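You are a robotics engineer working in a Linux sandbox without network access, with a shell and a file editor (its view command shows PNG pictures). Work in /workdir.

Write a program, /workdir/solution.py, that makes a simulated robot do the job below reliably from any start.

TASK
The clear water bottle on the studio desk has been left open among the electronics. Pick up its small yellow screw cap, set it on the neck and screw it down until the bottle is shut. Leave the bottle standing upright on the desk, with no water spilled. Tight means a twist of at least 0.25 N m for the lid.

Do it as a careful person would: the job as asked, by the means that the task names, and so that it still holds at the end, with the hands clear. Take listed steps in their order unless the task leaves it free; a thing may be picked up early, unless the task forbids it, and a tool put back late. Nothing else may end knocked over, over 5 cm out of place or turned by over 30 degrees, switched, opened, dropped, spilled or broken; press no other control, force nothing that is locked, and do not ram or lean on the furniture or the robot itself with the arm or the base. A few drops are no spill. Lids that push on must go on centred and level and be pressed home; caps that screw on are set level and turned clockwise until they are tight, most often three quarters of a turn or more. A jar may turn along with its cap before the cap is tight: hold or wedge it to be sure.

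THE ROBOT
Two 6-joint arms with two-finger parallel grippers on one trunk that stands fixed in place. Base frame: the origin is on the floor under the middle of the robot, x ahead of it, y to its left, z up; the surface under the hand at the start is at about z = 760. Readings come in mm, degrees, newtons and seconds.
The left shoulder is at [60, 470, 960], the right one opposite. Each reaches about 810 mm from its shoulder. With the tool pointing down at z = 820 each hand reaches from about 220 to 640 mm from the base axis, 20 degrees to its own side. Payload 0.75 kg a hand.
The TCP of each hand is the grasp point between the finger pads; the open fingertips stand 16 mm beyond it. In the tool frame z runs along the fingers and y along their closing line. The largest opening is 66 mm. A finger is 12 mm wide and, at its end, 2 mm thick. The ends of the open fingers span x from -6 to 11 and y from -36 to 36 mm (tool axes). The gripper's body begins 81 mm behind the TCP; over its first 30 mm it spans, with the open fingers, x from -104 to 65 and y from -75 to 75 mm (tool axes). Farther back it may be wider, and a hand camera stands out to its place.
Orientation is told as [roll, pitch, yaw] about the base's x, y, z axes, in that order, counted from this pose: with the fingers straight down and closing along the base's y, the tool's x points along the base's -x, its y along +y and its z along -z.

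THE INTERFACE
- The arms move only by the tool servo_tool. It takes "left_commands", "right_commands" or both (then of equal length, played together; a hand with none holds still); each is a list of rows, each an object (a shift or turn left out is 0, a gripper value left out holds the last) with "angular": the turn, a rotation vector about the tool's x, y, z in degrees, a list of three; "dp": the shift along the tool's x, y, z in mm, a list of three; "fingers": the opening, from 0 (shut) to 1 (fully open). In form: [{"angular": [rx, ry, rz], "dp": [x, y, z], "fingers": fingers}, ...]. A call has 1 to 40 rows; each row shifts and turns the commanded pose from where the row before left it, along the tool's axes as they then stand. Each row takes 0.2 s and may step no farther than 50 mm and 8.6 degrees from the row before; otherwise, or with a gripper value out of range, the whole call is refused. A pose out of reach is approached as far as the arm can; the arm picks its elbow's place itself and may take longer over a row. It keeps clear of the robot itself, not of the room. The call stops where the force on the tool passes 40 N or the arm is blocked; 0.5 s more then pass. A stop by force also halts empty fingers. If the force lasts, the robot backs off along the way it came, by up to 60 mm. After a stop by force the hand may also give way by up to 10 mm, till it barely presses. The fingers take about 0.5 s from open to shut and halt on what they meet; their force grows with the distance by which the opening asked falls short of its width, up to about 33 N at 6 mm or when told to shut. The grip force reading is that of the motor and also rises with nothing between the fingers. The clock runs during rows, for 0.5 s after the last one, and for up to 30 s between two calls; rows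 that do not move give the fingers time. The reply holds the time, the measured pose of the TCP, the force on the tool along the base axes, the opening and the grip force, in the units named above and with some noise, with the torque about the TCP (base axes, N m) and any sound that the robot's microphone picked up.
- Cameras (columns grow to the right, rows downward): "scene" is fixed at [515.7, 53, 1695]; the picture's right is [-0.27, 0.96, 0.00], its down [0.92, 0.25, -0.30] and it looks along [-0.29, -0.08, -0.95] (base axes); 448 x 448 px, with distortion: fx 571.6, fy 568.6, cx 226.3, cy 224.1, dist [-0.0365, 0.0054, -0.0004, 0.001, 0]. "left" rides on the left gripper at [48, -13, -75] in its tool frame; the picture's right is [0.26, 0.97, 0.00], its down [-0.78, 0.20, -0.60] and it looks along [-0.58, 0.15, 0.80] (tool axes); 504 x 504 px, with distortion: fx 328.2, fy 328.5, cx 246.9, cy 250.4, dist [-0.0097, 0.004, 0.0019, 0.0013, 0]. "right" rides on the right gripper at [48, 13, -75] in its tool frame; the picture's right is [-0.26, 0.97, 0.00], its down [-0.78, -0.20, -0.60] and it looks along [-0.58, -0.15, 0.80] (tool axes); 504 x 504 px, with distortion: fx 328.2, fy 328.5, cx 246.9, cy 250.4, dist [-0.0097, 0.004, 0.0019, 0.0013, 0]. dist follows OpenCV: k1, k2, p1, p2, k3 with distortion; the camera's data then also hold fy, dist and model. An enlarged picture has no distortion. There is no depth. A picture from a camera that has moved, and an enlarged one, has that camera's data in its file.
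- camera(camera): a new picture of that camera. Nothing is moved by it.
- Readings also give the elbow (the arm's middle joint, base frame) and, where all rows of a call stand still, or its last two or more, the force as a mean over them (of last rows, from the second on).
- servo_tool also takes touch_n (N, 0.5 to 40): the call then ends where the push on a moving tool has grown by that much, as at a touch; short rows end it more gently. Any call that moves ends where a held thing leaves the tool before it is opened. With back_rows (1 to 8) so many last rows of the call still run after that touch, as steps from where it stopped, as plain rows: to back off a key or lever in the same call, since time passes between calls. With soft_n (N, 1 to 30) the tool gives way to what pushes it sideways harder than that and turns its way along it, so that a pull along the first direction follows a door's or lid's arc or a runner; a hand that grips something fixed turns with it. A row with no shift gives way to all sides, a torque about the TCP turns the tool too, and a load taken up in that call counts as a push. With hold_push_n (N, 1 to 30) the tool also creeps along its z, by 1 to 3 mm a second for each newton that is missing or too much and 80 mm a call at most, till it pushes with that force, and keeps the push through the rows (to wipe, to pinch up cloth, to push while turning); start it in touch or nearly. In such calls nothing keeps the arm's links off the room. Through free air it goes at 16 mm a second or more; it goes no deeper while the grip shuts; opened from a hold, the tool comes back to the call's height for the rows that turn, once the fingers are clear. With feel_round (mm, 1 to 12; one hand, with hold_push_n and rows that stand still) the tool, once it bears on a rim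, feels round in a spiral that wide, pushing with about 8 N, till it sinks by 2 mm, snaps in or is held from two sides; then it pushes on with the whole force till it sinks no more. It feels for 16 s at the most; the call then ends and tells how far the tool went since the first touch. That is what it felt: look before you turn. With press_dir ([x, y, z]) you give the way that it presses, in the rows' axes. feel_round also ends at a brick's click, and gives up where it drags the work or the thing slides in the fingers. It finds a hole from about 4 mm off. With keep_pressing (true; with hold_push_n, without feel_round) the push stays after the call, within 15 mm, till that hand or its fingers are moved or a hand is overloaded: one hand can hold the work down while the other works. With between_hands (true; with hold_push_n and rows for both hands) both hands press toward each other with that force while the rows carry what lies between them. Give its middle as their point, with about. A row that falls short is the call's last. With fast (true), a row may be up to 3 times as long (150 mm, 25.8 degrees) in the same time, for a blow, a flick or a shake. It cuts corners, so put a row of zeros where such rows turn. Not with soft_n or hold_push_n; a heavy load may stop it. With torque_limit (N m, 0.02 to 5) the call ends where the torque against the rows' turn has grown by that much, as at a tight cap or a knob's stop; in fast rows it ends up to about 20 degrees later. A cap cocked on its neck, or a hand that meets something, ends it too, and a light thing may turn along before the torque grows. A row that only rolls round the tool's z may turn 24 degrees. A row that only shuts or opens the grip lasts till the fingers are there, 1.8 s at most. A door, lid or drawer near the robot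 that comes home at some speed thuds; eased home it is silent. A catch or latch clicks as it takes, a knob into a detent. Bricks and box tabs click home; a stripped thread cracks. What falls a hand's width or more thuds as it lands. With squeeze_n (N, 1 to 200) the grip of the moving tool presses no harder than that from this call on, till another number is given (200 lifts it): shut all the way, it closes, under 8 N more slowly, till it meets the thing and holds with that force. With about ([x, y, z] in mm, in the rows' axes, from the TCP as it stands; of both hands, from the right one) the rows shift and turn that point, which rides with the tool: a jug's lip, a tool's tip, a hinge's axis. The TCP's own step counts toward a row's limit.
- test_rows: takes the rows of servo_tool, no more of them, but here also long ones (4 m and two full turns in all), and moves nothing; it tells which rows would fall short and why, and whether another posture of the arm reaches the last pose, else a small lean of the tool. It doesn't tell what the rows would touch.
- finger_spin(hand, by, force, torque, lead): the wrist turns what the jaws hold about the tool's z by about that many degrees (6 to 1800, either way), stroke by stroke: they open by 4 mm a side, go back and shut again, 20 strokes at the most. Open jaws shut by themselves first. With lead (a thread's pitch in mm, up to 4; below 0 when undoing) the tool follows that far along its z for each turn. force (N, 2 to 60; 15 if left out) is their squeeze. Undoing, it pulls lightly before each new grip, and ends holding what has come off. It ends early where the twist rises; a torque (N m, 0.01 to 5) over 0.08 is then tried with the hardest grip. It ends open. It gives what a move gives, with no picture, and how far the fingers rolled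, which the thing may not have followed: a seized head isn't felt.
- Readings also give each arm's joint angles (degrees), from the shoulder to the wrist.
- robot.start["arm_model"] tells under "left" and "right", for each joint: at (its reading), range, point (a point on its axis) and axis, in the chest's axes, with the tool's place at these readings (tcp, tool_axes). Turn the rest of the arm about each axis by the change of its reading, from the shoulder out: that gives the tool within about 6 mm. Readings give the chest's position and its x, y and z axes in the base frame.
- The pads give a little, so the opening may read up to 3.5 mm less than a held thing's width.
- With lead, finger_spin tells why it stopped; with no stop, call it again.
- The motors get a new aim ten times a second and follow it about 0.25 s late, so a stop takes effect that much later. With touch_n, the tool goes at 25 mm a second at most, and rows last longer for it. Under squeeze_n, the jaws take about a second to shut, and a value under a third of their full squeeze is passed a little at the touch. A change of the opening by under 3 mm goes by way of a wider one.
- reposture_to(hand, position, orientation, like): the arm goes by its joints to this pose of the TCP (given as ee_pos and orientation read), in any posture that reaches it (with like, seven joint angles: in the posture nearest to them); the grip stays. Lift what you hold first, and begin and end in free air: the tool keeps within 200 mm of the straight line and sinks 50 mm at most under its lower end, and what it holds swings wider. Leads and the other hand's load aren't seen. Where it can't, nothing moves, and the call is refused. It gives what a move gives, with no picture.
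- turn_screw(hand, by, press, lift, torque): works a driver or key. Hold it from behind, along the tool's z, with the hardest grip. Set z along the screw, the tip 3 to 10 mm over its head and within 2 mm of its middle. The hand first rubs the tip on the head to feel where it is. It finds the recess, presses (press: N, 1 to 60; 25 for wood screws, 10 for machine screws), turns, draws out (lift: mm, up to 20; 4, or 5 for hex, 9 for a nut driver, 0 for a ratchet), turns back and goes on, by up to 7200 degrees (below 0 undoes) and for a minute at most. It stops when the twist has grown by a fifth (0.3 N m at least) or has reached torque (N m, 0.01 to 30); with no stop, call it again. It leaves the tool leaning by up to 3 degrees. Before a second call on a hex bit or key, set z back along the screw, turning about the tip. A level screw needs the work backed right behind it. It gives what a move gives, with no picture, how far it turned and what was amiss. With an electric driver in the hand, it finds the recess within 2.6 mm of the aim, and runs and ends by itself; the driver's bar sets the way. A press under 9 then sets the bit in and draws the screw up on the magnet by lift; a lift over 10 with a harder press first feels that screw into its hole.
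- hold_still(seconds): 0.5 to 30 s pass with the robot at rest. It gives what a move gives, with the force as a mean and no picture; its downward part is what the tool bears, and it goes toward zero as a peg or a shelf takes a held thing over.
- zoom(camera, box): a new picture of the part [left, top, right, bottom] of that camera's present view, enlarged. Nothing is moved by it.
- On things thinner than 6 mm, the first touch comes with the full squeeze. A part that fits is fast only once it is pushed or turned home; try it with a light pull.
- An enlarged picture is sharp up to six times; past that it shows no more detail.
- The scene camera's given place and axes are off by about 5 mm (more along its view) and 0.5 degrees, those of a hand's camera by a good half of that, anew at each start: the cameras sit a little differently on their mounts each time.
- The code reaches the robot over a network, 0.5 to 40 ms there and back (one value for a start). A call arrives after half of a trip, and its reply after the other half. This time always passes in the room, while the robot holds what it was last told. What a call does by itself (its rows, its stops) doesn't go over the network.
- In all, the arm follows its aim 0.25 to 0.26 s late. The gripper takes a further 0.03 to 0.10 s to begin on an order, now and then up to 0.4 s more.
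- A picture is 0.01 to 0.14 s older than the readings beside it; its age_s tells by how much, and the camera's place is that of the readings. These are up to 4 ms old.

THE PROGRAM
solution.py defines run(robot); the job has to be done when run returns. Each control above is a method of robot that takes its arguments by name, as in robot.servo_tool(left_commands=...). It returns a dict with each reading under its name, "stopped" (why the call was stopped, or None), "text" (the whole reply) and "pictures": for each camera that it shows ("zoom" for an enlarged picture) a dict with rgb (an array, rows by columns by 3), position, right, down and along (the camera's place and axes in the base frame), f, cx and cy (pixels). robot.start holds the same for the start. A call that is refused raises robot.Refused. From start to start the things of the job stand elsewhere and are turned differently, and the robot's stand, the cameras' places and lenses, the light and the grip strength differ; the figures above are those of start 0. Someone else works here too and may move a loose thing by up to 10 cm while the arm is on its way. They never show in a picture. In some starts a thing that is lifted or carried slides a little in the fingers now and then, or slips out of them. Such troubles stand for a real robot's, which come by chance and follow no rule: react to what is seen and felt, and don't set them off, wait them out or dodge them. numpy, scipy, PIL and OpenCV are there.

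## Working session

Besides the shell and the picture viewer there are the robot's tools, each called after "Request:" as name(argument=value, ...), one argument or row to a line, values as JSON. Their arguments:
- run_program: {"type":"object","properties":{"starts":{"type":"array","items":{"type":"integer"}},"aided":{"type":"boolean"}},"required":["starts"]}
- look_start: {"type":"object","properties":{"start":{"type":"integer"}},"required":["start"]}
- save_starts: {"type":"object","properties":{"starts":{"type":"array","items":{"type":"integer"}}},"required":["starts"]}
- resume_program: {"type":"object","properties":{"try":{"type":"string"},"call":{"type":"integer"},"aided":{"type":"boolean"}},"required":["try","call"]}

Start 0 reads:
time: 0.0
left_ee_pos: [263.5, 121.6, 1078.8]
left_orientation: [0.6, 0.3, -0.1]
left_force: [0.4, -0.5, -1.1]
left_wrist_torque: [-0.06, -0.02, 0.02]
left_width: 66.1
left_gripper_force: 0.0
left_joint angles: [59.7, 9.4, 0.0, 74.4, 0.0, 96.9, 59.6]
left_elbow: [113.8, 377.8, 1246.9]
right_ee_pos: [279.2, -79.5, 1078.7]
right_orientation: [-0.6, 0.3, 0.0]
right_force: [-0.2, -0.9, -0.1]
right_wrist_torque: [-0.03, 0.03, -0.02]
right_width: 66.0
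right_gripper_force: 0.0
right_joint angles: [60.7, 19.3, 0.0, 60.1, 0.0, 101.3, 60.6]
right_elbow: [135.8, -331.1, 1222.6]
chest position: [-0.1, 0.0, 960.0]
chest axes: [[1.0, -0.0002, 0.0], [0.0002, 1.0, 0.0], [0.0, 0.0, 1.0]]
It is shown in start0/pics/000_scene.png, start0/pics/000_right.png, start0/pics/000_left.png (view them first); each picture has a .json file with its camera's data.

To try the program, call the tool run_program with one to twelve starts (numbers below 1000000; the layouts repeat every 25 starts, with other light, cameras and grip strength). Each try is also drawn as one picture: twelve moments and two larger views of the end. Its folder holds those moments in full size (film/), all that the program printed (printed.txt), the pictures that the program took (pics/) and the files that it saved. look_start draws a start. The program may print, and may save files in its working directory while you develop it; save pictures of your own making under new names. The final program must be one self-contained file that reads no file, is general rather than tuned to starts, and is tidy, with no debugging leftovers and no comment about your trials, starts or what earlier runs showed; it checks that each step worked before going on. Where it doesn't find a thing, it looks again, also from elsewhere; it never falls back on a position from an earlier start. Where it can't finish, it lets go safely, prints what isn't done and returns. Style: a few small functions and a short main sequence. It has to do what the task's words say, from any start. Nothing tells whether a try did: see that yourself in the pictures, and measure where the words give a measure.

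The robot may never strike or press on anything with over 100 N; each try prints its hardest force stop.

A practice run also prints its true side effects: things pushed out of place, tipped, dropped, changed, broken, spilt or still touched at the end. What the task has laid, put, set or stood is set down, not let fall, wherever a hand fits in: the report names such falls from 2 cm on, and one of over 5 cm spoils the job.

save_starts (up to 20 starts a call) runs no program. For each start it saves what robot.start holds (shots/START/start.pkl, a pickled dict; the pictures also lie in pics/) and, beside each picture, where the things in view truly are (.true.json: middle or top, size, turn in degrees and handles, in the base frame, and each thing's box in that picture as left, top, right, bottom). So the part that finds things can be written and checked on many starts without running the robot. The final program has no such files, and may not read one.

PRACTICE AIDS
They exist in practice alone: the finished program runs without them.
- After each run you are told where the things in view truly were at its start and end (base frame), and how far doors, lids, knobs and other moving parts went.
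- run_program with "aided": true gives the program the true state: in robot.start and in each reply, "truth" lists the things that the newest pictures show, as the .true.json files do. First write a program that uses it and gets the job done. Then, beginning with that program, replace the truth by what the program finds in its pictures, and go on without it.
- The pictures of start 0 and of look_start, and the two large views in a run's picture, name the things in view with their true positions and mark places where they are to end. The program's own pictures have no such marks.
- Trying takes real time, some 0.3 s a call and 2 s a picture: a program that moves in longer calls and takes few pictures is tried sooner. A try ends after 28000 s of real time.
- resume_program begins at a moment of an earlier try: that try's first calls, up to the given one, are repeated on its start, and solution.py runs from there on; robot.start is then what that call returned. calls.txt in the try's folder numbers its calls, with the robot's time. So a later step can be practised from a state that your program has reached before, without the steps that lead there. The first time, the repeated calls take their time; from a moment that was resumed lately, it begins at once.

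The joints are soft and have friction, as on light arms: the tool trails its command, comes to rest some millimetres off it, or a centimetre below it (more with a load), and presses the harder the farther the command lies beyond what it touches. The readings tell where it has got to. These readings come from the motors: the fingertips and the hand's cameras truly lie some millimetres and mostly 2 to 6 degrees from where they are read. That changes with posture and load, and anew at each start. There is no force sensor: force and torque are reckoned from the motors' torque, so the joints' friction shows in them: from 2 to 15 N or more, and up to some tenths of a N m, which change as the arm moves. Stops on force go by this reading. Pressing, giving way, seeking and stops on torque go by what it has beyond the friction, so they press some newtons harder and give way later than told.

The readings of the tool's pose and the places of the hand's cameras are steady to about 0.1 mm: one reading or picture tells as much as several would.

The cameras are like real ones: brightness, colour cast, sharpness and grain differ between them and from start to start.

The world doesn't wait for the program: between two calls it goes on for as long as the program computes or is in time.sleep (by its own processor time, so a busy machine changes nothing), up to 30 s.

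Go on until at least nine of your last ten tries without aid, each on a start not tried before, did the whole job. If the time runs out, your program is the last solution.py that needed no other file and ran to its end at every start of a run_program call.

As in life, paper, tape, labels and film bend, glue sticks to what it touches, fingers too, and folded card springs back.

```bash
cd /workdir; ls -laR . | head -50; cat start0/pics/*.json; nproc; python3 -c "import cv2, scipy, numpy; print(cv2.__version__, scipy.__version__, numpy.__version__)"
```

```text
.:
total 16
drwxr-xr-x  4 agent agent 4096 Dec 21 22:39 .
drwxr-xr-x 22 root  root  4096 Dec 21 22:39 ..
drwxr-xr-x  2 agent agent 4096 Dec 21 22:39 pics
drwxr-xr-x  3 agent agent 4096 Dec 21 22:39 start0

./pics:
total 8
drwxr-xr-x 2 agent agent 4096 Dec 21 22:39 .
drwxr-xr-x 4 agent agent 4096 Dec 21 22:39 ..

./start0:
total 12
drwxr-xr-x 3 agent agent 4096 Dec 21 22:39 .
drwxr-xr-x 4 agent agent 4096 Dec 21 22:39 ..
drwxr-xr-x 2 agent agent 4096 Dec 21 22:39 pics

./start0/pics:
total 932
drwxr-xr-x 2 agent agent   4096 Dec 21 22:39 .
drwxr-xr-x 3 agent agent   4096 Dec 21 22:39 ..
-rw-r--r-- 1 agent agent    271 Jan  1  1970 000_left.json
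-rw-r--r-- 1 agent agent 325151 Jan  1  1970 000_left.png
-rw-r--r-- 1 agent agent    274 Jan  1  1970 000_right.json
-rw-r--r-- 1 agent agent 345259 Jan  1  1970 000_right.png
-rw-r--r-- 1 agent agent    273 Jan  1  1970 000_scene.json
-rw-r--r-- 1 agent agent 256877 Jan  1  1970 000_scene.png
{"position": [216.1, 108.7, 1155.1], "right": [-0.2543, 0.967, 0.0136], "down": [0.7806, 0.1969, 0.5932], "along": [0.571, 0.1615, -0.8049], "f": 328.2, "cx": 246.9, "cy": 250.4, "fy": 328.5, "dist": [-0.0097, 0.004, 0.0019, 0.0013, 0], "model": "radial", "age_s": 0.089}{"position": [231.5, -64.9, 1153.2], "right": [0.2547, 0.9669, -0.0114], "down": [0.7803, -0.1986, 0.593], "along": [0.5711, -0.1599, -0.8052], "f": 328.2, "cx": 246.9, "cy": 250.4, "fy": 328.5, "dist": [-0.0097, 0.004, 0.0019, 0.0013, 0], "model": "radial", "age_s": 0.096}{"position": [515.7, 53.0, 1695.0], "right": [-0.2664, 0.9638, 0.0], "down": [0.9196, 0.2542, -0.2996], "along": [-0.2887, -0.0798, -0.9541], "f": 571.6, "cx": 226.3, "cy": 224.1, "fy": 568.6, "dist": [-0.0365, 0.0054, -0.0004, 0.001, 0], "model": "radial", "age_s": 0.101}2
4.12.0 1.16.1 2.3.5
```

View /workdir/start0/pics/000_scene.png

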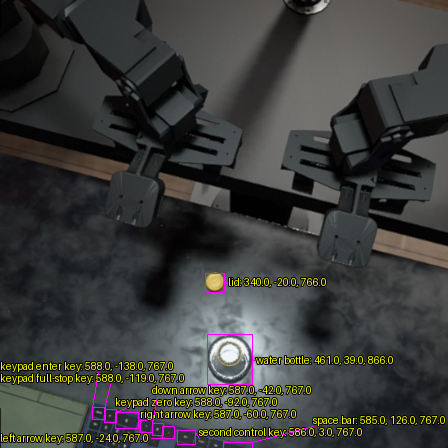

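View /workdir/start0/pics/000_right.png

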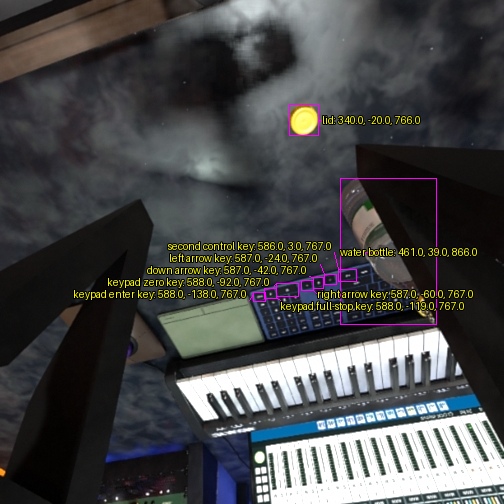

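View /workdir/start0/pics/000_left.png

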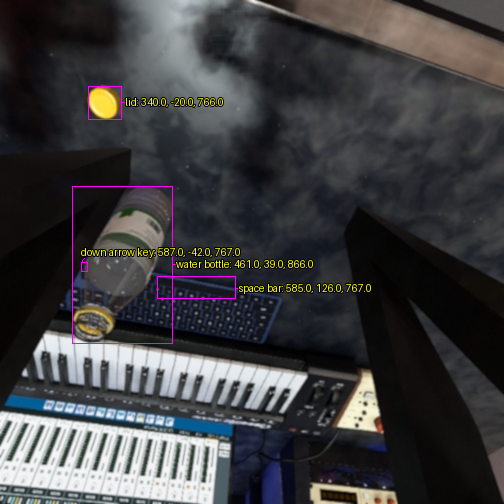

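Request:
save_starts(
  starts=[0,1,2,3,4,5,6,7,8,9,10,11,12],
)

```text
shots/0: start.pkl, pics/000_scene.true.json, pics/000_right.true.json, pics/000_left.true.json
shots/1: start.pkl, pics/000_scene.true.json, pics/000_right.true.json, pics/000_left.true.json
shots/2: start.pkl, pics/000_scene.true.json, pics/000_right.true.json, pics/000_left.true.json
shots/3: start.pkl, pics/000_scene.true.json, pics/000_right.true.json, pics/000_left.true.json
shots/4: start.pkl, pics/000_scene.true.json, pics/000_right.true.json, pics/000_left.true.json
shots/5: start.pkl, pics/000_scene.true.json, pics/000_right.true.json, pics/000_left.true.json
shots/6: start.pkl, pics/000_scene.true.json, pics/000_right.true.json, pics/000_left.true.json
shots/7: start.pkl, pics/000_scene.true.json, pics/000_right.true.json, pics/000_left.true.json
shots/8: start.pkl, pics/000_scene.true.json, pics/000_right.true.json, pics/000_left.true.json
shots/9: start.pkl, pics/000_scene.true.json, pics/000_right.true.json, pics/000_left.true.json
shots/10: start.pkl, pics/000_scene.true.json, pics/000_right.true.json, pics/000_left.true.json
shots/11: start.pkl, pics/000_scene.true.json, pics/000_right.true.json, pics/000_left.true.json
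shots/12: start.pkl, pics/000_scene.true.json, pics/000_right.true.json, pics/000_left.true.json
```

```bash
cd /workdir; python3 - <<'E'
import pickle, json
s=pickle.load(open('shots/0/start.pkl','rb'))
for k,v in s.items():
    if k=='pictures':
        for c,p in v.items(): print(c,{a:(b.shape if a=='rgb' else b) for a,b in p.items()})
    else: print(k,':',v)
t=json.load(open('shots/0/pics/000_scene.true.json'))
print(json.dumps(t)[:2500])
for i in range(13):
    t=json.load(open(f'shots/{i}/pics/000_scene.true.json'))
    s=pickle.load(open(f'shots/{i}/start.pkl','rb'))
    L = t if isinstance(t,list) else t.get('things',t)
    print(i,[x for x in L if 'key' not in str(x) and 'space' not in str(x)], s['left_ee_pos'], s['right_ee_pos'], s['pictures']['scene']['position'], s['chest position'])
E
```

```text
stopped : None
text : time: 0.0
left_ee_pos: [263.5, 121.6, 1078.8]
left_orientation: [0.6, 0.3, -0.1]
left_force: [0.4, -0.5, -1.1]
left_wrist_torque: [-0.06, -0.02, 0.02]
left_width: 66.1
left_gripper_force: 0.0
left_joint angles: [59.7, 9.4, 0.0, 74.4, 0.0, 96.9, 59.6]
left_elbow: [113.8, 377.8, 1246.9]
right_ee_pos: [279.2, -79.5, 1078.7]
right_orientation: [-0.6, 0.3, 0.0]
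right_force: [-0.2, -0.9, -0.1]
right_wrist_torque: [-0.03, 0.03, -0.02]
right_width: 66.0
right_gripper_force: 0.0
right_joint angles: [60.7, 19.3, 0.0, 60.1, 0.0, 101.3, 60.6]
right_elbow: [135.8, -331.1, 1222.6]
chest position: [-0.1, 0.0, 960.0]
chest axes: [[1.0, -0.0002, 0.0], [0.0002, 1.0, 0.0], [0.0, 0.0, 1.0]]
time : 0.0
left_ee_pos : [263.5, 121.6, 1078.8]
left_orientation : [0.6, 0.3, -0.1]
left_force : [0.4, -0.5, -1.1]
left_wrist_torque : [-0.06, -0.02, 0.02]
left_width : 66.1
left_gripper_force : 0.0
left_joint angles : [59.7, 9.4, 0.0, 74.4, 0.0, 96.9, 59.6]
left_elbow : [113.8, 377.8, 1246.9]
right_ee_pos : [279.2, -79.5, 1078.7]
right_orientation : [-0.6, 0.3, 0.0]
right_force : [-0.2, -0.9, -0.1]
right_wrist_torque : [-0.03, 0.03, -0.02]
right_width : 66.0
right_gripper_force : 0.0
right_joint angles : [60.7, 19.3, 0.0, 60.1, 0.0, 101.3, 60.6]
right_elbow : [135.8, -331.1, 1222.6]
chest position : [-0.1, 0.0, 960.0]
chest axes : [[1.0, -0.0002, 0.0], [0.0002, 1.0, 0.0], [0.0, 0.0, 1.0]]
scene {'position': array([ 515.7,   53. , 1695. ]), 'right': array([-0.2664,  0.9638,  0.    ]), 'down': array([ 0.9196,  0.2542, -0.2996]), 'along': array([-0.2887, -0.0798, -0.9541]), 'f': 571.6, 'cx': 226.3, 'cy': 224.1, 'fy': 568.6, 'dist': array([-0.0365,  0.0054, -0.0004,  0.001 ,  0.    ]), 'model': 'radial', 'age_s': 0.101, 'rgb': (448, 448, 3)}
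right {'position': array([ 231.5,  -64.9, 1153.2]), 'right': array([ 0.2547,  0.9669, -0.0114]), 'down': array([ 0.7803, -0.1986,  0.593 ]), 'along': array([ 0.5711, -0.1599, -0.8052]), 'f': 328.2, 'cx': 246.9, 'cy': 250.4, 'fy': 328.5, 'dist': array([-0.0097,  0.004 ,  0.0019,  0.0013,  0.    ]), 'model': 'radial', 'age_s': 0.096, 'rgb': (504, 504, 3)}
left {'position': array([ 216.1,  108.7, 1155.1]), 'right': array([-0.2543,  0.967 ,  0.0136]), 'down': array([0.7806, 0.1969, 0.5932]), 'along': array([ 0.571 ,  0.1615, -0.8049]), 'f': 328.2, 'cx': 246.9, 'cy': 250.4, 'fy': 328.5, 'dist': array([-0.0097,  0.004 ,  0.0019,  0.0013,  0.    ]), 'model': 'radial', 'age_s': 0.089, 'rgb': (504, 504, 3)}
arm_model : {'left': {'at': [59.73, 9.41, 0.0, 74.38, 0.0, 96.95, 59.58], 'range': [[-175.0, 175.0], [-104.0, 70.0], [0.0, 0.0], [2.0, 178.0], [-175.0, 175.0], [-105.0, 126.0], [-175.0, 175.0]], 'point': [[60.0, 470.0, -48.0], [60.0, 470.0, 0.0], [60.0, 470.0, 0.0], [114.3, 376.9, 286.2], [214.6, 205.2, 307.9], [264.7, 119.3, 318.7], [264.0, 120.5, 214.0]], 'axis': [[0.0, 0.0, -1.0], [0.8637, 0.5041, 0.0], [0.0, 0.0, 0.0], [0.8637, 0.5041, 0.0], [-0.5011, 0.8586, -0.1082], [0.8637, 0.5041, 0.0], [0.0065, -0.0111, 0.9999]], 'slides': [False, False, False, False, False, False, False], 'tcp': [263.5, 121.5, 119.0], 'tool_axes': [[-1.0, 0.0018, 0.0057], [0.0019, 0.9999, 0.0111], [-0.0057, 0.0111, -0.9999]]}, 'right': {'at': [60.7, 19.34, 0.0, 60.09, 0.0, 101.3, 60.6], 'range': [[-175.0, 175.0], [-104.0, 70.0], [0.0, 0.0], [2.0, 178.0], [-175.0, 175.0], [-105.0, 126.0], [-175.0, 175.0]], 'point': [[60.0, -470.0, -48.1], [60.0, -470.0, 0.0], [60.0, -470.0, 0.0], [136.1, -334.4, 263.4], [232.3, -162.9, 300.0], [280.4, -77.2, 318.4], [279.8, -78.3, 213.6]], 'axis': [[0.0, 0.0, 1.0], [-0.8721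, 0.4894, 0.0], [0.0, 0.0, 0.0], [-0.8721, 0.4894, 0.0], [0.481, 0.8573, 0.1834], [-0.8721, 0.4893, 0.0], [-0.0063, -0.0111, -0.9999]], 'slides': [False, False, False, False, False, False, False], 'tcp': [279.2, -79.4, 118.7], 'tool_axes': [[-1.0, -0.0009, 0.0055], [-0.001, 0.9999, -0.0111], [-0.0055, -0.0111, -0.9999]]}}
{"time_s": 0.0, "things": [{"name": "water bottle", "centre": [461.0, 39.0, 866.0], "size": [64.0, 64.0, 213.0], "yaw": 109.0, "tilt": 0, "foot_top_z": [760.0, 973.0], "box": [207, 334, 252, 384]}, {"name": "lid", "centre": [340.0, -20.0, 766.0], "size": [32.0, 32.0, 13.0], "yaw": -90.0, "tilt": 0, "foot_top_z": [760.0, 773.0], "box": [205, 273, 224, 292]}, {"name": "right arrow key", "centre": [587.0, -60.0, 767.0], "handles": [[587.0, -60.0, 768.0]], "moves": "slides", "axis": [0.04, 0.0, -1.0], "now": -0.0, "shut_open": [0.0, 1.0], "box": [140, 420, 152, 432]}, {"name": "keypad zero key", "centre": [588.0, -92.0, 767.0], "handles": [[587.0, -92.0, 768.0]], "moves": "slides", "axis": [0.04, 0.0, -1.0], "now": -0.0, "shut_open": [0.0, 1.0], "box": [115, 412, 138, 428]}, {"name": "down arrow key", "centre": [587.0, -42.0, 767.0], "handles": [[587.0, -42.0, 768.0]], "moves": "slides", "axis": [0.04, 0.0, -1.0], "now": -0.0, "shut_open": [0.0, 1.0], "box": [152, 423, 163, 435]}, {"name": "left arrow key", "centre": [587.0, -24.0, 767.0], "handles": [[587.0, -24.0, 768.0]], "moves": "slides", "axis": [0.04, 0.0, -1.0], "now": -0.0, "shut_open": [0.0, 1.0], "box": [162, 426, 174, 438]}, {"name": "keypad full-stop key", "centre": [588.0, -119.0, 767.0], "handles": [[588.0, -119.0, 768.0]], "moves": "slides", "axis": [0.04, 0.0, -1.0], "now": -0.0, "shut_open": [0.0, 1.0], "box": [104, 409, 116, 422]}, {"name": "keypad enter key", "centre": [588.0, -138.0, 767.0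], "handles": [[588.0, -138.0, 768.0]], "moves": "slides", "axis": [0.04, 0.0, -1.0], "now": -0.0, "shut_open": [0.0, 1.0], "box": [92, 407, 105, 419]}, {"name": "second control key", "centre": [586.0, 3.0, 767.0], "handles": [[586.0, 3.0, 768.0]], "moves": "slides", "axis": [0.04, 0.0, -1.0], "now": -0.0, "shut_open": [0.0, 1.0], "box": [177, 430, 195, 444]}, {"name": "space bar", "centre": [585.0, 126.0, 767.0], "handles": [[584.0, 126.0, 768.0]], "moves": "slides", "axis": [0.04, 0.0, -1.0], "now": -0.0, "shut_open": [0.0, 1.0], "box": [223, 442, 252, 450]}]}
0 [{'name': 'water bottle', 'centre': [461.0, 39.0, 866.0], 'size': [64.0, 64.0, 213.0], 'yaw': 109.0, 'tilt': 0, 'foot_top_z': [760.0, 973.0], 'box': [207, 334, 252, 384]}, {'name': 'lid', 'centre': [340.0, -20.0, 766.0], 'size': [32.0, 32.0, 13.0], 'yaw': -90.0, 'tilt': 0, 'foot_top_z': [760.0, 773.0], 'box': [205, 273, 224, 292]}] [263.5, 121.6, 1078.8] [279.2, -79.5, 1078.7] [ 515.7   53.  1695. ] [-0.1, 0.0, 960.0]
1 [{'name': 'water bottle', 'centre': [354.0, 50.0, 866.0], 'size': [64.0, 64.0, 213.0], 'yaw': 18.0, 'tilt': 0, 'foot_top_z': [760.0, 973.0], 'box': [199, 310, 244, 358]}, {'name': 'lid', 'centre': [340.0, -20.0, 766.0], 'size': [32.0, 32.0, 13.0], 'yaw': -90.0, 'tilt': 0, 'foot_top_z': [760.0, 773.0], 'box': [176, 296, 195, 315]}] [262.5, 124.6, 1123.7] [279.1, -77.3, 1078.7] [ 304.6   41.3 1698.5] [0.2, 0.1, 959.9]
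2 [{'name': 'water bottle', 'centre': [365.0, 62.0, 866.0], 'size': [64.0, 64.0, 213.0], 'yaw': 1.0, 'tilt': 0, 'foot_top_z': [760.0, 973.0], 'box': [247, 267, 297, 378]}, {'name': 'lid', 'centre': [440.0, -120.0, 766.0], 'size': [32.0, 32.0, 13.0], 'yaw': -90.0, 'tilt': 0, 'foot_top_z': [760.0, 773.0], 'box': [125, 347, 147, 370]}] [269.4, 109.2, 1112.5] [276.1, -91.0, 1078.8] [ 768.8  164.2 1528.7] [0.2, 0.1, 960.1]
3 [{'name': 'water bottle', 'centre': [438.0, 72.0, 866.0], 'size': [64.0, 64.0, 213.0], 'yaw': -157.0, 'tilt': 0, 'foot_top_z': [760.0, 973.0], 'box': [152, 285, 203, 390]}, {'name': 'lid', 'centre': [490.0, -170.0, 766.0], 'size': [32.0, 32.0, 13.0], 'yaw': -90.0, 'tilt': 0, 'foot_top_z': [760.0, 773.0], 'box': [131, 238, 150, 256]}] [269.7, 108.3, 1079.2] [313.6, -165.0, 1079.1] [ 425.5  460.6 1560.6] [-0.0, 0.1, 960.1]
4 [{'name': 'water bottle', 'centre': [440.0, 47.0, 866.0], 'size': [64.0, 64.0, 213.0], 'yaw': -19.0, 'tilt': 0, 'foot_top_z': [760.0, 973.0], 'box': [283, 248, 321, 348]}, {'name': 'lid', 'centre': [390.0, -70.0, 766.0], 'size': [32.0, 32.0, 13.0], 'yaw': -90.0, 'tilt': 0, 'foot_top_z': [760.0, 773.0], 'box': [232, 347, 248, 363]}] [274.1, 95.4, 1078.4] [277.3, -82.5, 1078.8] [ 892.6 -651.9 1573.2] [-0.0, -0.0, 960.0]
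5 [{'name': 'water bottle', 'centre': [415.0, -27.0, 866.0], 'size': [64.0, 64.0, 213.0], 'yaw': 80.0, 'tilt': 0, 'foot_top_z': [760.0, 973.0], 'box': [198, 291, 230, 325]}, {'name': 'lid', 'centre': [340.0, -70.0, 766.0], 'size': [32.0, 32.0, 13.0], 'yaw': -90.0, 'tilt': 0, 'foot_top_z': [760.0, 773.0], 'box': [196, 266, 210, 280]}] [282.6, 67.9, 1077.9] [315.3, -161.7, 1079.4] [ 487.3    9.  2043.8] [-0.0, -0.0, 960.0]
6 [{'name': 'water bottle', 'centre': [427.0, 29.0, 866.0], 'size': [64.0, 64.0, 213.0], 'yaw': -151.0, 'tilt': 0, 'foot_top_z': [760.0, 973.0], 'box': [175, 172, 196, 218]}, {'name': 'lid', 'centre': [340.0, -120.0, 766.0], 'size': [32.0, 32.0, 13.0], 'yaw': -90.0, 'tilt': 0, 'foot_top_z': [760.0, 773.0], 'box': [224, 219, 232, 227]}] [269.4, 107.6, 1079.0] [271.8, -102.4, 1100.4] [-136.3  -15.1 1490.6] [0.0, -0.0, 960.0]
7 [{'name': 'water bottle', 'centre': [448.0, 29.0, 866.0], 'size': [64.0, 64.0, 213.0], 'yaw': 30.0, 'tilt': 0, 'foot_top_z': [760.0, 973.0], 'box': [282, 222, 328, 340]}, {'name': 'lid', 'centre': [490.0, -170.0, 766.0], 'size': [32.0, 32.0, 13.0], 'yaw': -90.0, 'tilt': 0, 'foot_top_z': [760.0, 773.0], 'box': [244, 406, 267, 430]}] [272.8, 99.1, 1079.3] [262.4, -123.0, 1079.6] [ 714.8 -535.7 1402.1] [0.1, -0.1, 960.1]
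8 [{'name': 'water bottle', 'centre': [367.0, 44.0, 866.0], 'size': [64.0, 64.0, 213.0], 'yaw': -7.0, 'tilt': 0, 'foot_top_z': [760.0, 973.0], 'box': [248, 302, 294, 347]}, {'name': 'lid', 'centre': [440.0, -120.0, 766.0], 'size': [32.0, 32.0, 13.0], 'yaw': -90.0, 'tilt': 0, 'foot_top_z': [760.0, 773.0], 'box': [153, 349, 173, 368]}] [273.2, 98.4, 1112.3] [312.9, -166.1, 1079.7] [ 381.3  -23.4 1735.2] [-0.1, -0.0, 960.0]
9 [{'name': 'water bottle', 'centre': [481.0, 73.0, 866.0], 'size': [64.0, 64.0, 213.0], 'yaw': -16.0, 'tilt': 0, 'foot_top_z': [760.0, 973.0], 'box': [175, 339, 213, 376]}, {'name': 'headphone lead', 'centre': [335.0, 742.0, 765.0], 'corners': [[479.0, 810.0, 803.0], [259.0, 862.0, 762.0], [251.0, 689.0, 762.0], [413.0, 560.0, 767.0]], 'top_z': 804.0}, {'name': 'lid', 'centre': [340.0, -120.0, 766.0], 'size': [32.0, 32.0, 13.0], 'yaw': -90.0, 'tilt': 0, 'foot_top_z': [760.0, 773.0], 'box': [162, 232, 178, 248]}, {'name': 'wired headphones', 'centre': [567.0, 760.0, 794.0], 'size': [168.0, 171.0, 87.0], 'yaw': -90.0, 'tilt': 15, 'foot_top_z': [730.0, 858.0]}, {'name': 'sticky notes', 'centre': [250.0, 560.0, 765.0], 'size': [76.0, 76.0, 10.0], 'yaw': -78.0, 'tilt': 0, 'foot_top_z': [760.0, 770.0], 'box': [442, 410, 453, 443]}, {'name': 'headphone plug', 'centre': [451.0, 560.0, 767.0], 'size': [14.0, 14.0, 75.0], 'yaw': -90.0, 'tilt': 90, 'foot_top_z': [760.0, 774.0]}] [322.4, 723.4, 1066.3] [316.4, -159.6, 1079.3] [ 432.8  102.9 1913.5] [-0.1, -0.1, 960.0]
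10 [{'name': 'water bottle', 'centre': [402.0, 42.0, 866.0], 'size': [64.0, 64.0, 213.0], 'yaw': 163.0, 'tilt': 0, 'foot_top_z': [760.0, 973.0], 'box': [266, 241, 313, 336]}, {'name': 'lid', 'centre': [490.0, -70.0, 766.0], 'size': [32.0, 32.0, 13.0], 'yaw': -90.0, 'tilt': 0, 'foot_top_z': [760.0, 773.0], 'box': [274, 391, 295, 414]}] [264.9, 119.8, 1122.0] [276.6, -86.9, 1078.6] [ 614.5 -331.2 1585.2] [-0.1, 0.1, 959.9]
11 [{'name': 'water bottle', 'centre': [415.0, 24.0, 866.0], 'size': [64.0, 64.0, 213.0], 'yaw': -18.0, 'tilt': 0, 'foot_top_z': [760.0, 973.0], 'box': [226, 261, 272, 401]}, {'name': 'lid', 'centre': [340.0, -20.0, 766.0], 'size': [32.0, 32.0, 13.0], 'yaw': -90.0, 'tilt': 0, 'foot_top_z': [760.0, 773.0], 'box': [195, 405, 217, 426]}] [270.8, 105.7, 1120.2] [275.1, -91.1, 1079.1] [ 208.6 -595.8 1358.9] [0.0, -0.1, 960.1]
12 [{'name': 'water bottle', 'centre': [399.0, 15.0, 866.0], 'size': [64.0, 64.0, 213.0], 'yaw': -159.0, 'tilt': 0, 'foot_top_z': [760.0, 973.0], 'box': [141, 238, 178, 309]}, {'name': 'lid', 'centre': [340.0, -120.0, 766.0], 'size': [32.0, 32.0, 13.0], 'yaw': -90.0, 'tilt': 0, 'foot_top_z': [760.0, 773.0], 'box': [186, 236, 199, 250]}] [279.4, 77.2, 1078.8] [262.9, -122.2, 1127.9] [ 261.2  586.2 1867. ] [-0.0, -0.1, 959.8]
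```

Request:
save_starts(
  starts=[13,14,15,16,17,18,19,20,21,22,23,24],
)

```text
shots/13: start.pkl, pics/000_scene.true.json, pics/000_right.true.json, pics/000_left.true.json
shots/14: start.pkl, pics/000_scene.true.json, pics/000_right.true.json, pics/000_left.true.json
shots/15: start.pkl, pics/000_scene.true.json, pics/000_right.true.json, pics/000_left.true.json
shots/16: start.pkl, pics/000_scene.true.json, pics/000_right.true.json, pics/000_left.true.json
shots/17: start.pkl, pics/000_scene.true.json, pics/000_right.true.json, pics/000_left.true.json
shots/18: start.pkl, pics/000_scene.true.json, pics/000_right.true.json, pics/000_left.true.json
shots/19: start.pkl, pics/000_scene.true.json, pics/000_right.true.json, pics/000_left.true.json
shots/20: start.pkl, pics/000_scene.true.json, pics/000_right.true.json, pics/000_left.true.json
shots/21: start.pkl, pics/000_scene.true.json, pics/000_right.true.json, pics/000_left.true.json
shots/22: start.pkl, pics/000_scene.true.json, pics/000_right.true.json, pics/000_left.true.json
shots/23: start.pkl, pics/000_scene.true.json, pics/000_right.true.json, pics/000_left.true.json
shots/24: start.pkl, pics/000_scene.true.json, pics/000_right.true.json, pics/000_left.true.json
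```

```bash
cd /workdir; mkdir -p dev; cat > dev/mont.py <<'E'
import sys, cv2, numpy as np
def mont(files, out, cols=4, size=400, labels=None):
    ims=[]
    for i,f in enumerate(files):
        im=cv2.imread(f) if isinstance(f,str) else f
        im=cv2.resize(im,(size,int(size*im.shape[0]/im.shape[1])),interpolation=cv2.INTER_AREA if im.shape[1]>size else cv2.INTER_CUBIC)
        c=np.zeros((size,size,3),np.uint8); c[:min(size,im.shape[0])]=im[:size]
        lab=labels[i] if labels else ('/'.join(f.split('/')[-3::2]) if isinstance(f,str) else str(i))
        cv2.putText(c,lab,(4,14),0,0.45,(0,255,0),1)
        ims.append(c)
    while len(ims)%cols: ims.append(np.zeros_like(ims[0]))
    cv2.imwrite(out,np.vstack([np.hstack(ims[i:i+cols]) for i in range(0,len(ims),cols)]))
if __name__=='__main__':
    mont(sys.argv[4:],sys.argv[1],int(sys.argv[2]),int(sys.argv[3]))
E
python3 - <<'E'
import pickle, json, sys, cv2
sys.path.insert(0,'dev')
from mont import mont
ims=[]
for i in range(25):
    t=json.load(open(f'shots/{i}/pics/000_scene.true.json'))['things']
    s=pickle.load(open(f'shots/{i}/start.pkl','rb'))
    print(i,[(x['name'],x['centre'],x['size'],x['tilt']) for x in t if x['name'] in('lid','water bottle')], s['left_ee_pos'], s['left_orientation'], s['right_ee_pos'], s['pictures']['scene']['position'], s['pictures']['scene']['f'],s['pictures']['left']['f'], s['pictures']['scene']['rgb'].shape, s['pictures']['left']['rgb'].shape, s['pictures']['left']['model'],s['pictures']['scene']['model'])
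    ims.append(s['pictures']['scene']['rgb'][:,:,::-1].copy())
mont(ims,'dev/scenes.png',5,360)
E
```

```text
0 [('water bottle', [461.0, 39.0, 866.0], [64.0, 64.0, 213.0], 0), ('lid', [340.0, -20.0, 766.0], [32.0, 32.0, 13.0], 0)] [263.5, 121.6, 1078.8] [0.6, 0.3, -0.1] [279.2, -79.5, 1078.7] [ 515.7   53.  1695. ] 571.6 328.2 (448, 448, 3) (504, 504, 3) radial radial
1 [('water bottle', [354.0, 50.0, 866.0], [64.0, 64.0, 213.0], 0), ('lid', [340.0, -20.0, 766.0], [32.0, 32.0, 13.0], 0)] [262.5, 124.6, 1123.7] [0.5, 0.2, 0.0] [279.1, -77.3, 1078.7] [ 304.6   41.3 1698.5] 571.6 328.2 (448, 448, 3) (504, 504, 3) radial radial
2 [('water bottle', [365.0, 62.0, 866.0], [64.0, 64.0, 213.0], 0), ('lid', [440.0, -120.0, 766.0], [32.0, 32.0, 13.0], 0)] [269.4, 109.2, 1112.5] [0.6, 0.3, 0.0] [276.1, -91.0, 1078.8] [ 768.8  164.2 1528.7] 571.6 328.2 (448, 448, 3) (504, 504, 3) radial radial
3 [('water bottle', [438.0, 72.0, 866.0], [64.0, 64.0, 213.0], 0), ('lid', [490.0, -170.0, 766.0], [32.0, 32.0, 13.0], 0)] [269.7, 108.3, 1079.2] [0.6, 0.2, 0.0] [313.6, -165.0, 1079.1] [ 425.5  460.6 1560.6] 571.6 328.2 (448, 448, 3) (504, 504, 3) radial radial
4 [('water bottle', [440.0, 47.0, 866.0], [64.0, 64.0, 213.0], 0), ('lid', [390.0, -70.0, 766.0], [32.0, 32.0, 13.0], 0)] [274.1, 95.4, 1078.4] [0.6, 0.3, -0.1] [277.3, -82.5, 1078.8] [ 892.6 -651.9 1573.2] 571.6 328.2 (448, 448, 3) (504, 504, 3) radial radial
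5 [('water bottle', [415.0, -27.0, 866.0], [64.0, 64.0, 213.0], 0), ('lid', [340.0, -70.0, 766.0], [32.0, 32.0, 13.0], 0)] [282.6, 67.9, 1077.9] [0.7, 0.3, 0.0] [315.3, -161.7, 1079.4] [ 487.3    9.  2043.8] 571.6 328.2 (448, 448, 3) (504, 504, 3) radial radial
6 [('water bottle', [427.0, 29.0, 866.0], [64.0, 64.0, 213.0], 0), ('lid', [340.0, -120.0, 766.0], [32.0, 32.0, 13.0], 0)] [269.4, 107.6, 1079.0] [0.5, 0.3, 0.0] [271.8, -102.4, 1100.4] [-136.3  -15.1 1490.6] 213.4 328.2 (448, 448, 3) (504, 504, 3) radial radial
7 [('water bottle', [448.0, 29.0, 866.0], [64.0, 64.0, 213.0], 0), ('lid', [490.0, -170.0, 766.0], [32.0, 32.0, 13.0], 0)] [272.8, 99.1, 1079.3] [0.5, 0.3, -0.1] [262.4, -123.0, 1079.6] [ 714.8 -535.7 1402.1] 504.6 328.2 (448, 448, 3) (504, 504, 3) radial radial
8 [('water bottle', [367.0, 44.0, 866.0], [64.0, 64.0, 213.0], 0), ('lid', [440.0, -120.0, 766.0], [32.0, 32.0, 13.0], 0)] [273.2, 98.4, 1112.3] [0.6, 0.3, -0.1] [312.9, -166.1, 1079.7] [ 381.3  -23.4 1735.2] 571.6 328.2 (448, 448, 3) (504, 504, 3) radial radial
9 [('water bottle', [481.0, 73.0, 866.0], [64.0, 64.0, 213.0], 0), ('lid', [340.0, -120.0, 766.0], [32.0, 32.0, 13.0], 0)] [322.4, 723.4, 1066.3] [-1.3, 1.5, 0.0] [316.4, -159.6, 1079.3] [ 432.8  102.9 1913.5] 571.6 328.2 (448, 448, 3) (504, 504, 3) radial radial
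10 [('water bottle', [402.0, 42.0, 866.0], [64.0, 64.0, 213.0], 0), ('lid', [490.0, -70.0, 766.0], [32.0, 32.0, 13.0], 0)] [264.9, 119.8, 1122.0] [0.7, 0.3, 0.0] [276.6, -86.9, 1078.6] [ 614.5 -331.2 1585.2] 545.2 328.2 (448, 448, 3) (504, 504, 3) radial radial
11 [('water bottle', [415.0, 24.0, 866.0], [64.0, 64.0, 213.0], 0), ('lid', [340.0, -20.0, 766.0], [32.0, 32.0, 13.0], 0)] [270.8, 105.7, 1120.2] [0.6, 0.3, -0.1] [275.1, -91.1, 1079.1] [ 208.6 -595.8 1358.9] 571.6 328.2 (448, 448, 3) (504, 504, 3) radial radial
12 [('water bottle', [399.0, 15.0, 866.0], [64.0, 64.0, 213.0], 0), ('lid', [340.0, -120.0, 766.0], [32.0, 32.0, 13.0], 0)] [279.4, 77.2, 1078.8] [0.6, 0.3, 0.0] [262.9, -122.2, 1127.9] [ 261.2  586.2 1867. ] 571.6 328.2 (448, 448, 3) (504, 504, 3) radial radial
13 [('water bottle', [505.0, 96.0, 866.0], [64.0, 64.0, 213.0], 0), ('lid', [340.0, -20.0, 766.0], [32.0, 32.0, 13.0], 0)] [342.3, 240.2, 1080.1] [0.2, 0.4, -0.1] [285.1, -54.4, 1078.3] [-129.6   33.5 1507.4] 194.5 328.2 (448, 448, 3) (504, 504, 3) radial radial
14 [('water bottle', [356.0, 49.0, 866.0], [64.0, 64.0, 213.0], 0), ('lid', [440.0, -120.0, 766.0], [32.0, 32.0, 13.0], 0)] [264.7, 119.5, 1079.2] [0.7, 0.4, 0.0] [267.4, -112.6, 1121.1] [-129.1  -12.2 1498.8] 192.6 328.2 (448, 448, 3) (504, 504, 3) radial radial
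15 [('water bottle', [369.0, 10.0, 866.0], [64.0, 64.0, 213.0], 0), ('lid', [390.0, -120.0, 766.0], [32.0, 32.0, 13.0], 0)] [280.4, 75.6, 1114.4] [0.6, 0.4, 0.0] [309.8, -172.5, 1079.9] [ 585.  -291.6 1588.5] 543.3 328.2 (448, 448, 3) (504, 504, 3) radial radial
16 [('water bottle', [405.0, 44.0, 866.0], [64.0, 64.0, 213.0], 0), ('lid', [490.0, -70.0, 766.0], [32.0, 32.0, 13.0], 0)] [272.0, 101.2, 1079.2] [0.6, 0.3, -0.1] [274.2, -94.5, 1079.3] [-124.7  -10.3 1505. ] 202.0 328.2 (448, 448, 3) (504, 504, 3) radial radial
17 [('water bottle', [350.0, 82.0, 866.0], [64.0, 64.0, 213.0], 0), ('lid', [440.0, -120.0, 766.0], [32.0, 32.0, 13.0], 0)] [310.0, 171.7, 1111.5] [0.5, 0.4, -0.1] [275.2, -91.4, 1079.1] [-1.2290e+02 -2.0000e-01  1.5069e+03] 195.1 328.2 (448, 448, 3) (504, 504, 3) radial radial
18 [('water bottle', [338.0, 84.0, 866.0], [64.0, 64.0, 213.0], 0), ('lid', [340.0, -120.0, 766.0], [32.0, 32.0, 13.0], 0)] [311.8, 167.7, 1079.5] [0.5, 0.3, -0.2] [277.4, -85.0, 1099.0] [-124.9  -10.4 1504.7] 236.7 328.2 (448, 448, 3) (504, 504, 3) radial radial
19 [('water bottle', [442.0, 83.0, 866.0], [64.0, 64.0, 213.0], 0), ('lid', [490.0, -170.0, 766.0], [32.0, 32.0, 13.0], 0)] [259.2, 131.2, 1118.0] [0.5, 0.2, 0.0] [267.4, -113.7, 1079.3] [ 452.4   19.6 1749.2] 571.6 328.2 (448, 448, 3) (504, 504, 3) radial radial
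20 [('water bottle', [408.0, 58.0, 866.0], [64.0, 64.0, 213.0], 0), ('lid', [340.0, -70.0, 766.0], [32.0, 32.0, 13.0], 0)] [262.7, 124.0, 1107.2] [0.6, 0.3, -0.1] [273.5, -97.0, 1078.4] [-134.3   20.1 1494.3] 234.3 328.2 (448, 448, 3) (504, 504, 3) radial radial
21 [('water bottle', [343.0, 68.0, 866.0], [64.0, 64.0, 213.0], 0), ('lid', [440.0, -20.0, 766.0], [32.0, 32.0, 13.0], 0)] [266.5, 114.5, 1106.2] [0.6, 0.4, -0.1] [272.6, -99.8, 1078.5] [ 368.7   86.8 1724.1] 571.6 328.2 (448, 448, 3) (504, 504, 3) radial radial
22 [('water bottle', [488.0, 26.0, 866.0], [64.0, 64.0, 213.0], 0), ('lid', [340.0, -20.0, 766.0], [32.0, 32.0, 13.0], 0)] [309.8, 172.0, 1118.3] [0.5, 0.4, -0.1] [314.6, -162.8, 1079.3] [ 243.5  546.  1484. ] 571.6 328.2 (448, 448, 3) (504, 504, 3) radial radial
23 [('water bottle', [383.0, 53.0, 866.0], [64.0, 64.0, 213.0], 0), ('lid', [440.0, -20.0, 766.0], [32.0, 32.0, 13.0], 0)] [264.8, 118.9, 1079.7] [0.5, 0.3, -0.1] [269.4, -107.3, 1079.1] [ 671.  -302.  1520.5] 558.3 328.2 (448, 448, 3) (504, 504, 3) radial radial
24 [('water bottle', [397.0, 19.0, 866.0], [64.0, 64.0, 213.0], 0), ('lid', [440.0, -220.0, 766.0], [32.0, 32.0, 13.0], 0)] [286.2, 49.0, 1078.7] [0.7, 0.3, -0.1] [336.8, -248.4, 1107.4] [ 452.1  -18.8 1726.8] 571.6 328.2 (448, 448, 3) (504, 504, 3) radial radial
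```

View /workdir/dev/scenes.png

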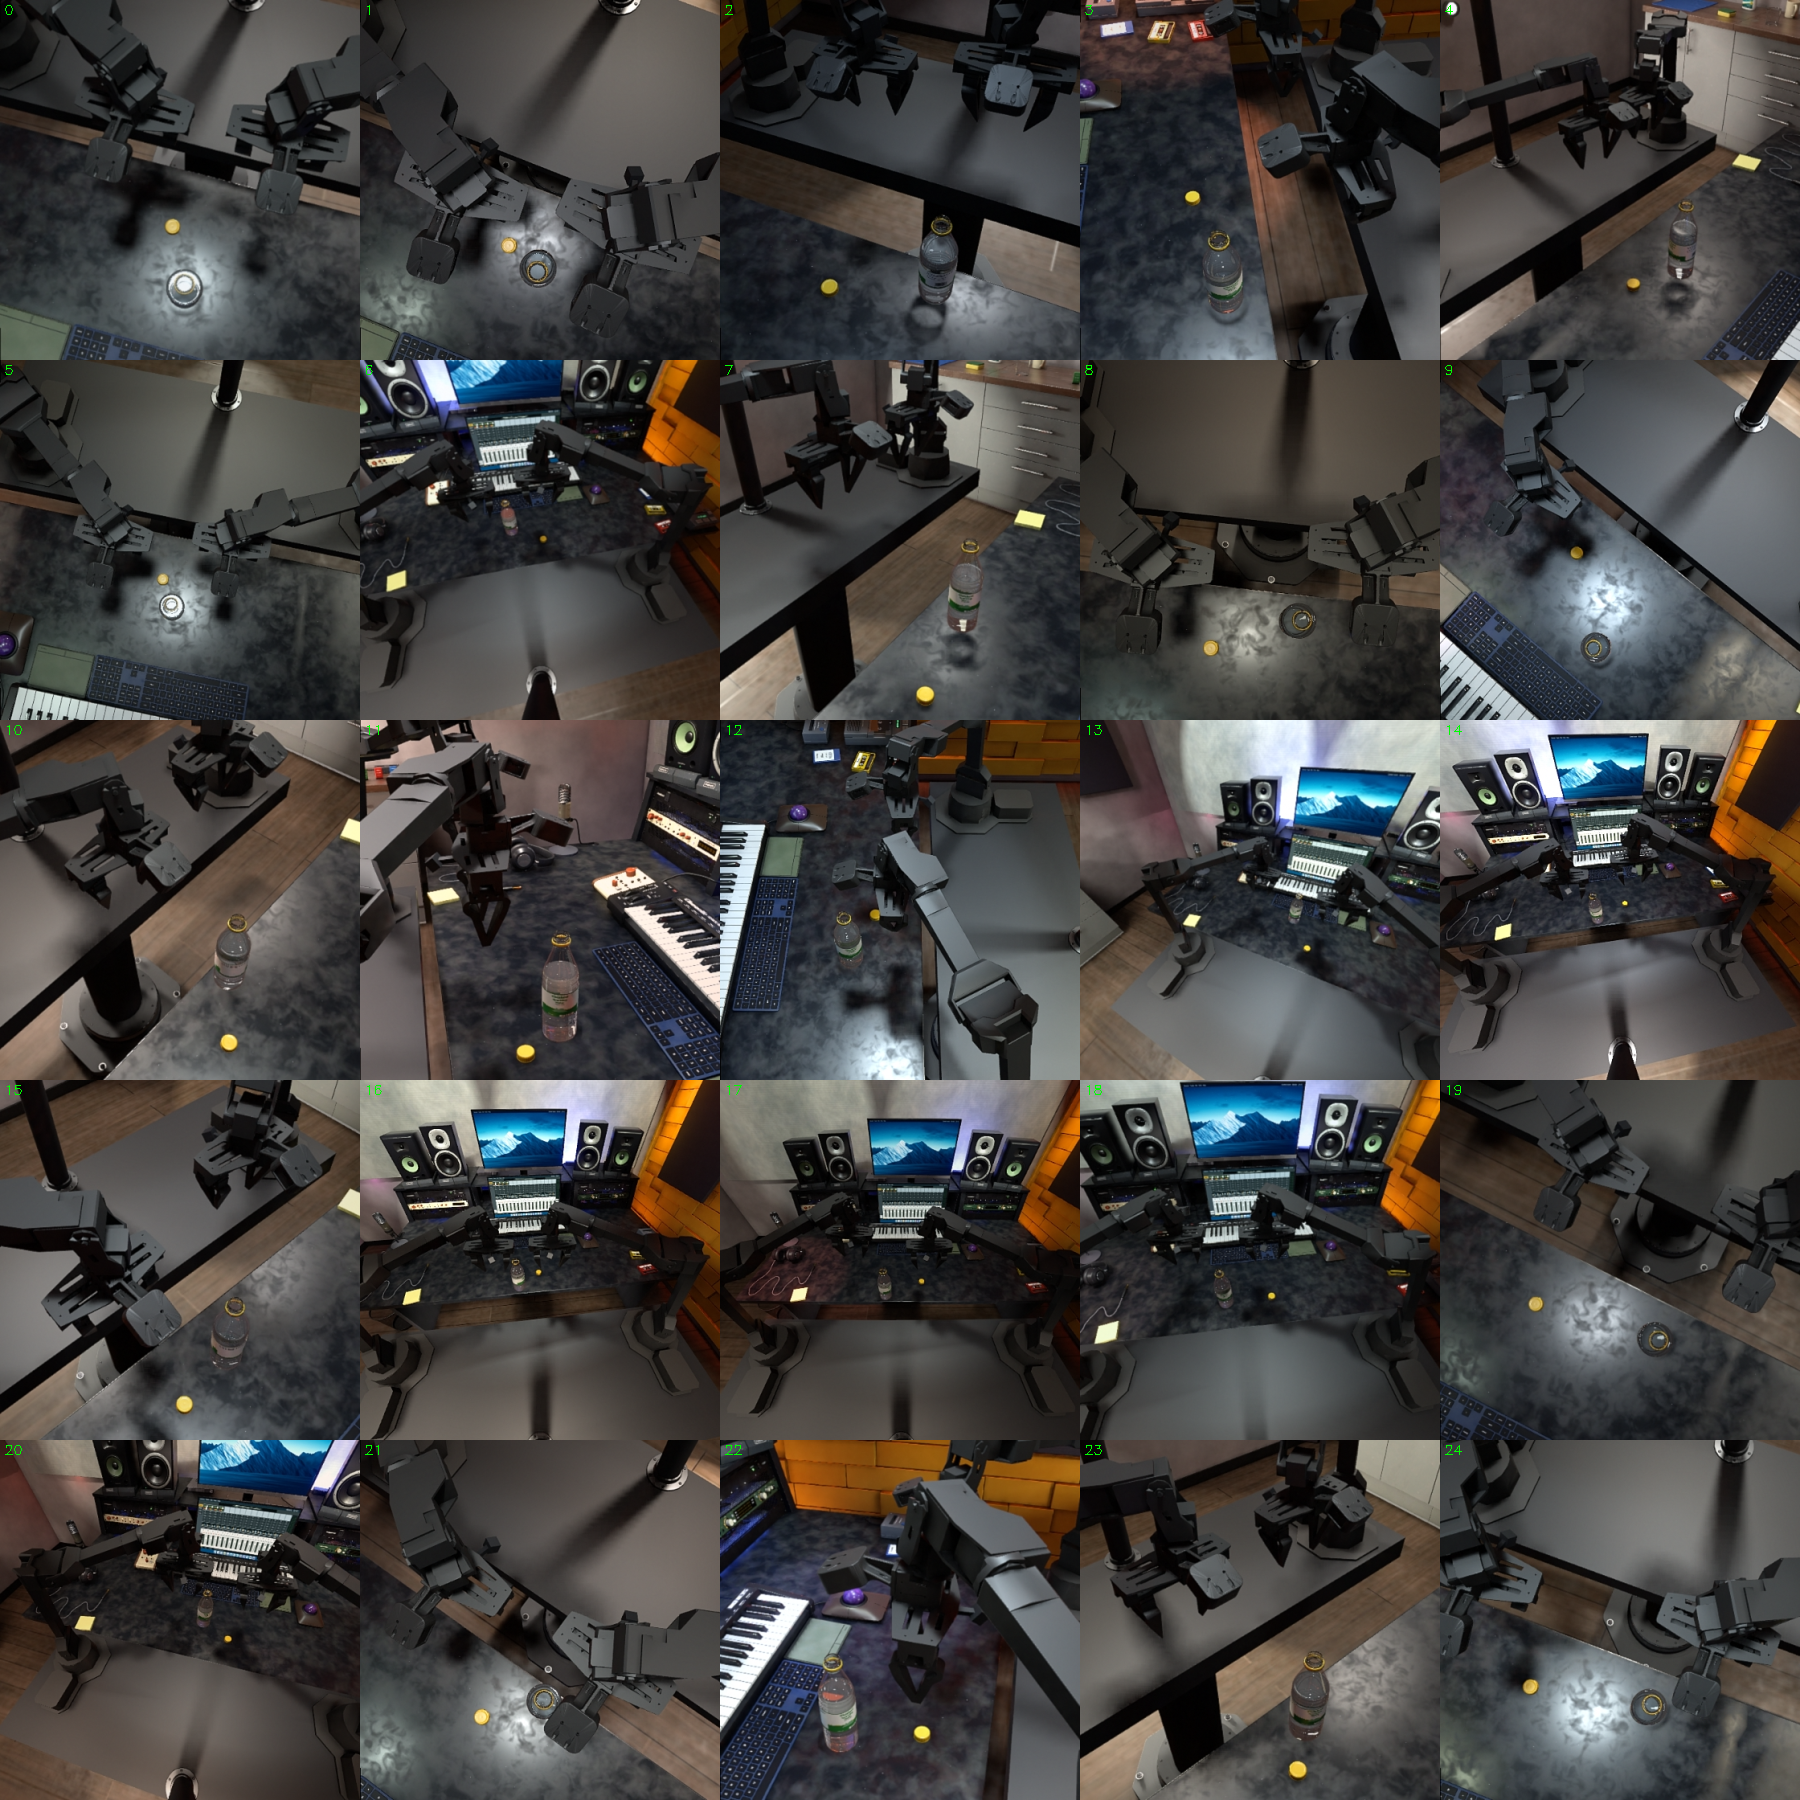

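```bash
cd /workdir; python3 - <<'E'
import pickle, json, sys, cv2
sys.path.insert(0,'dev')
from mont import mont
ims=[];lab=[]
for i in [1,2,3,5,9,13,18,24]:
    s=pickle.load(open(f'shots/{i}/start.pkl','rb'))
    for c in('right','left'):
        ims.append(s['pictures'][c]['rgb'][:,:,::-1].copy()); lab.append(f'{i} {c}')
mont(ims,'dev/hands.png',4,420,lab)
E
cat > solution.py <<'E'
import numpy as np, pickle
def run(robot):
    print(robot.start['truth'][:2])
    for t in robot.start['truth']:
        print(t)
    r=robot.zoom(camera='scene',box=[200,250,330,410]); print(r['text']); print({k:v for k,v in r['pictures']['zoom'].items() if k!='rgb'})
    r=robot.zoom(camera='scene',box=[210,250,290,330])
    r=robot.camera(camera='right'); print(r['text']); print(r.keys())
    r=robot.servo_tool(right_commands=[{'fingers':0.45}]*4); print(r['text']); print(r.keys(), r['pictures'].keys())
    r=robot.hold_still(seconds=0.5); print(r['text'])
    r=robot.test_rows(right_commands=[{'dp':[0,0,300]},{'dp':[-600,0,0]}]); print(r['text']); print(r.keys())
E
```

```text
(no output)
```

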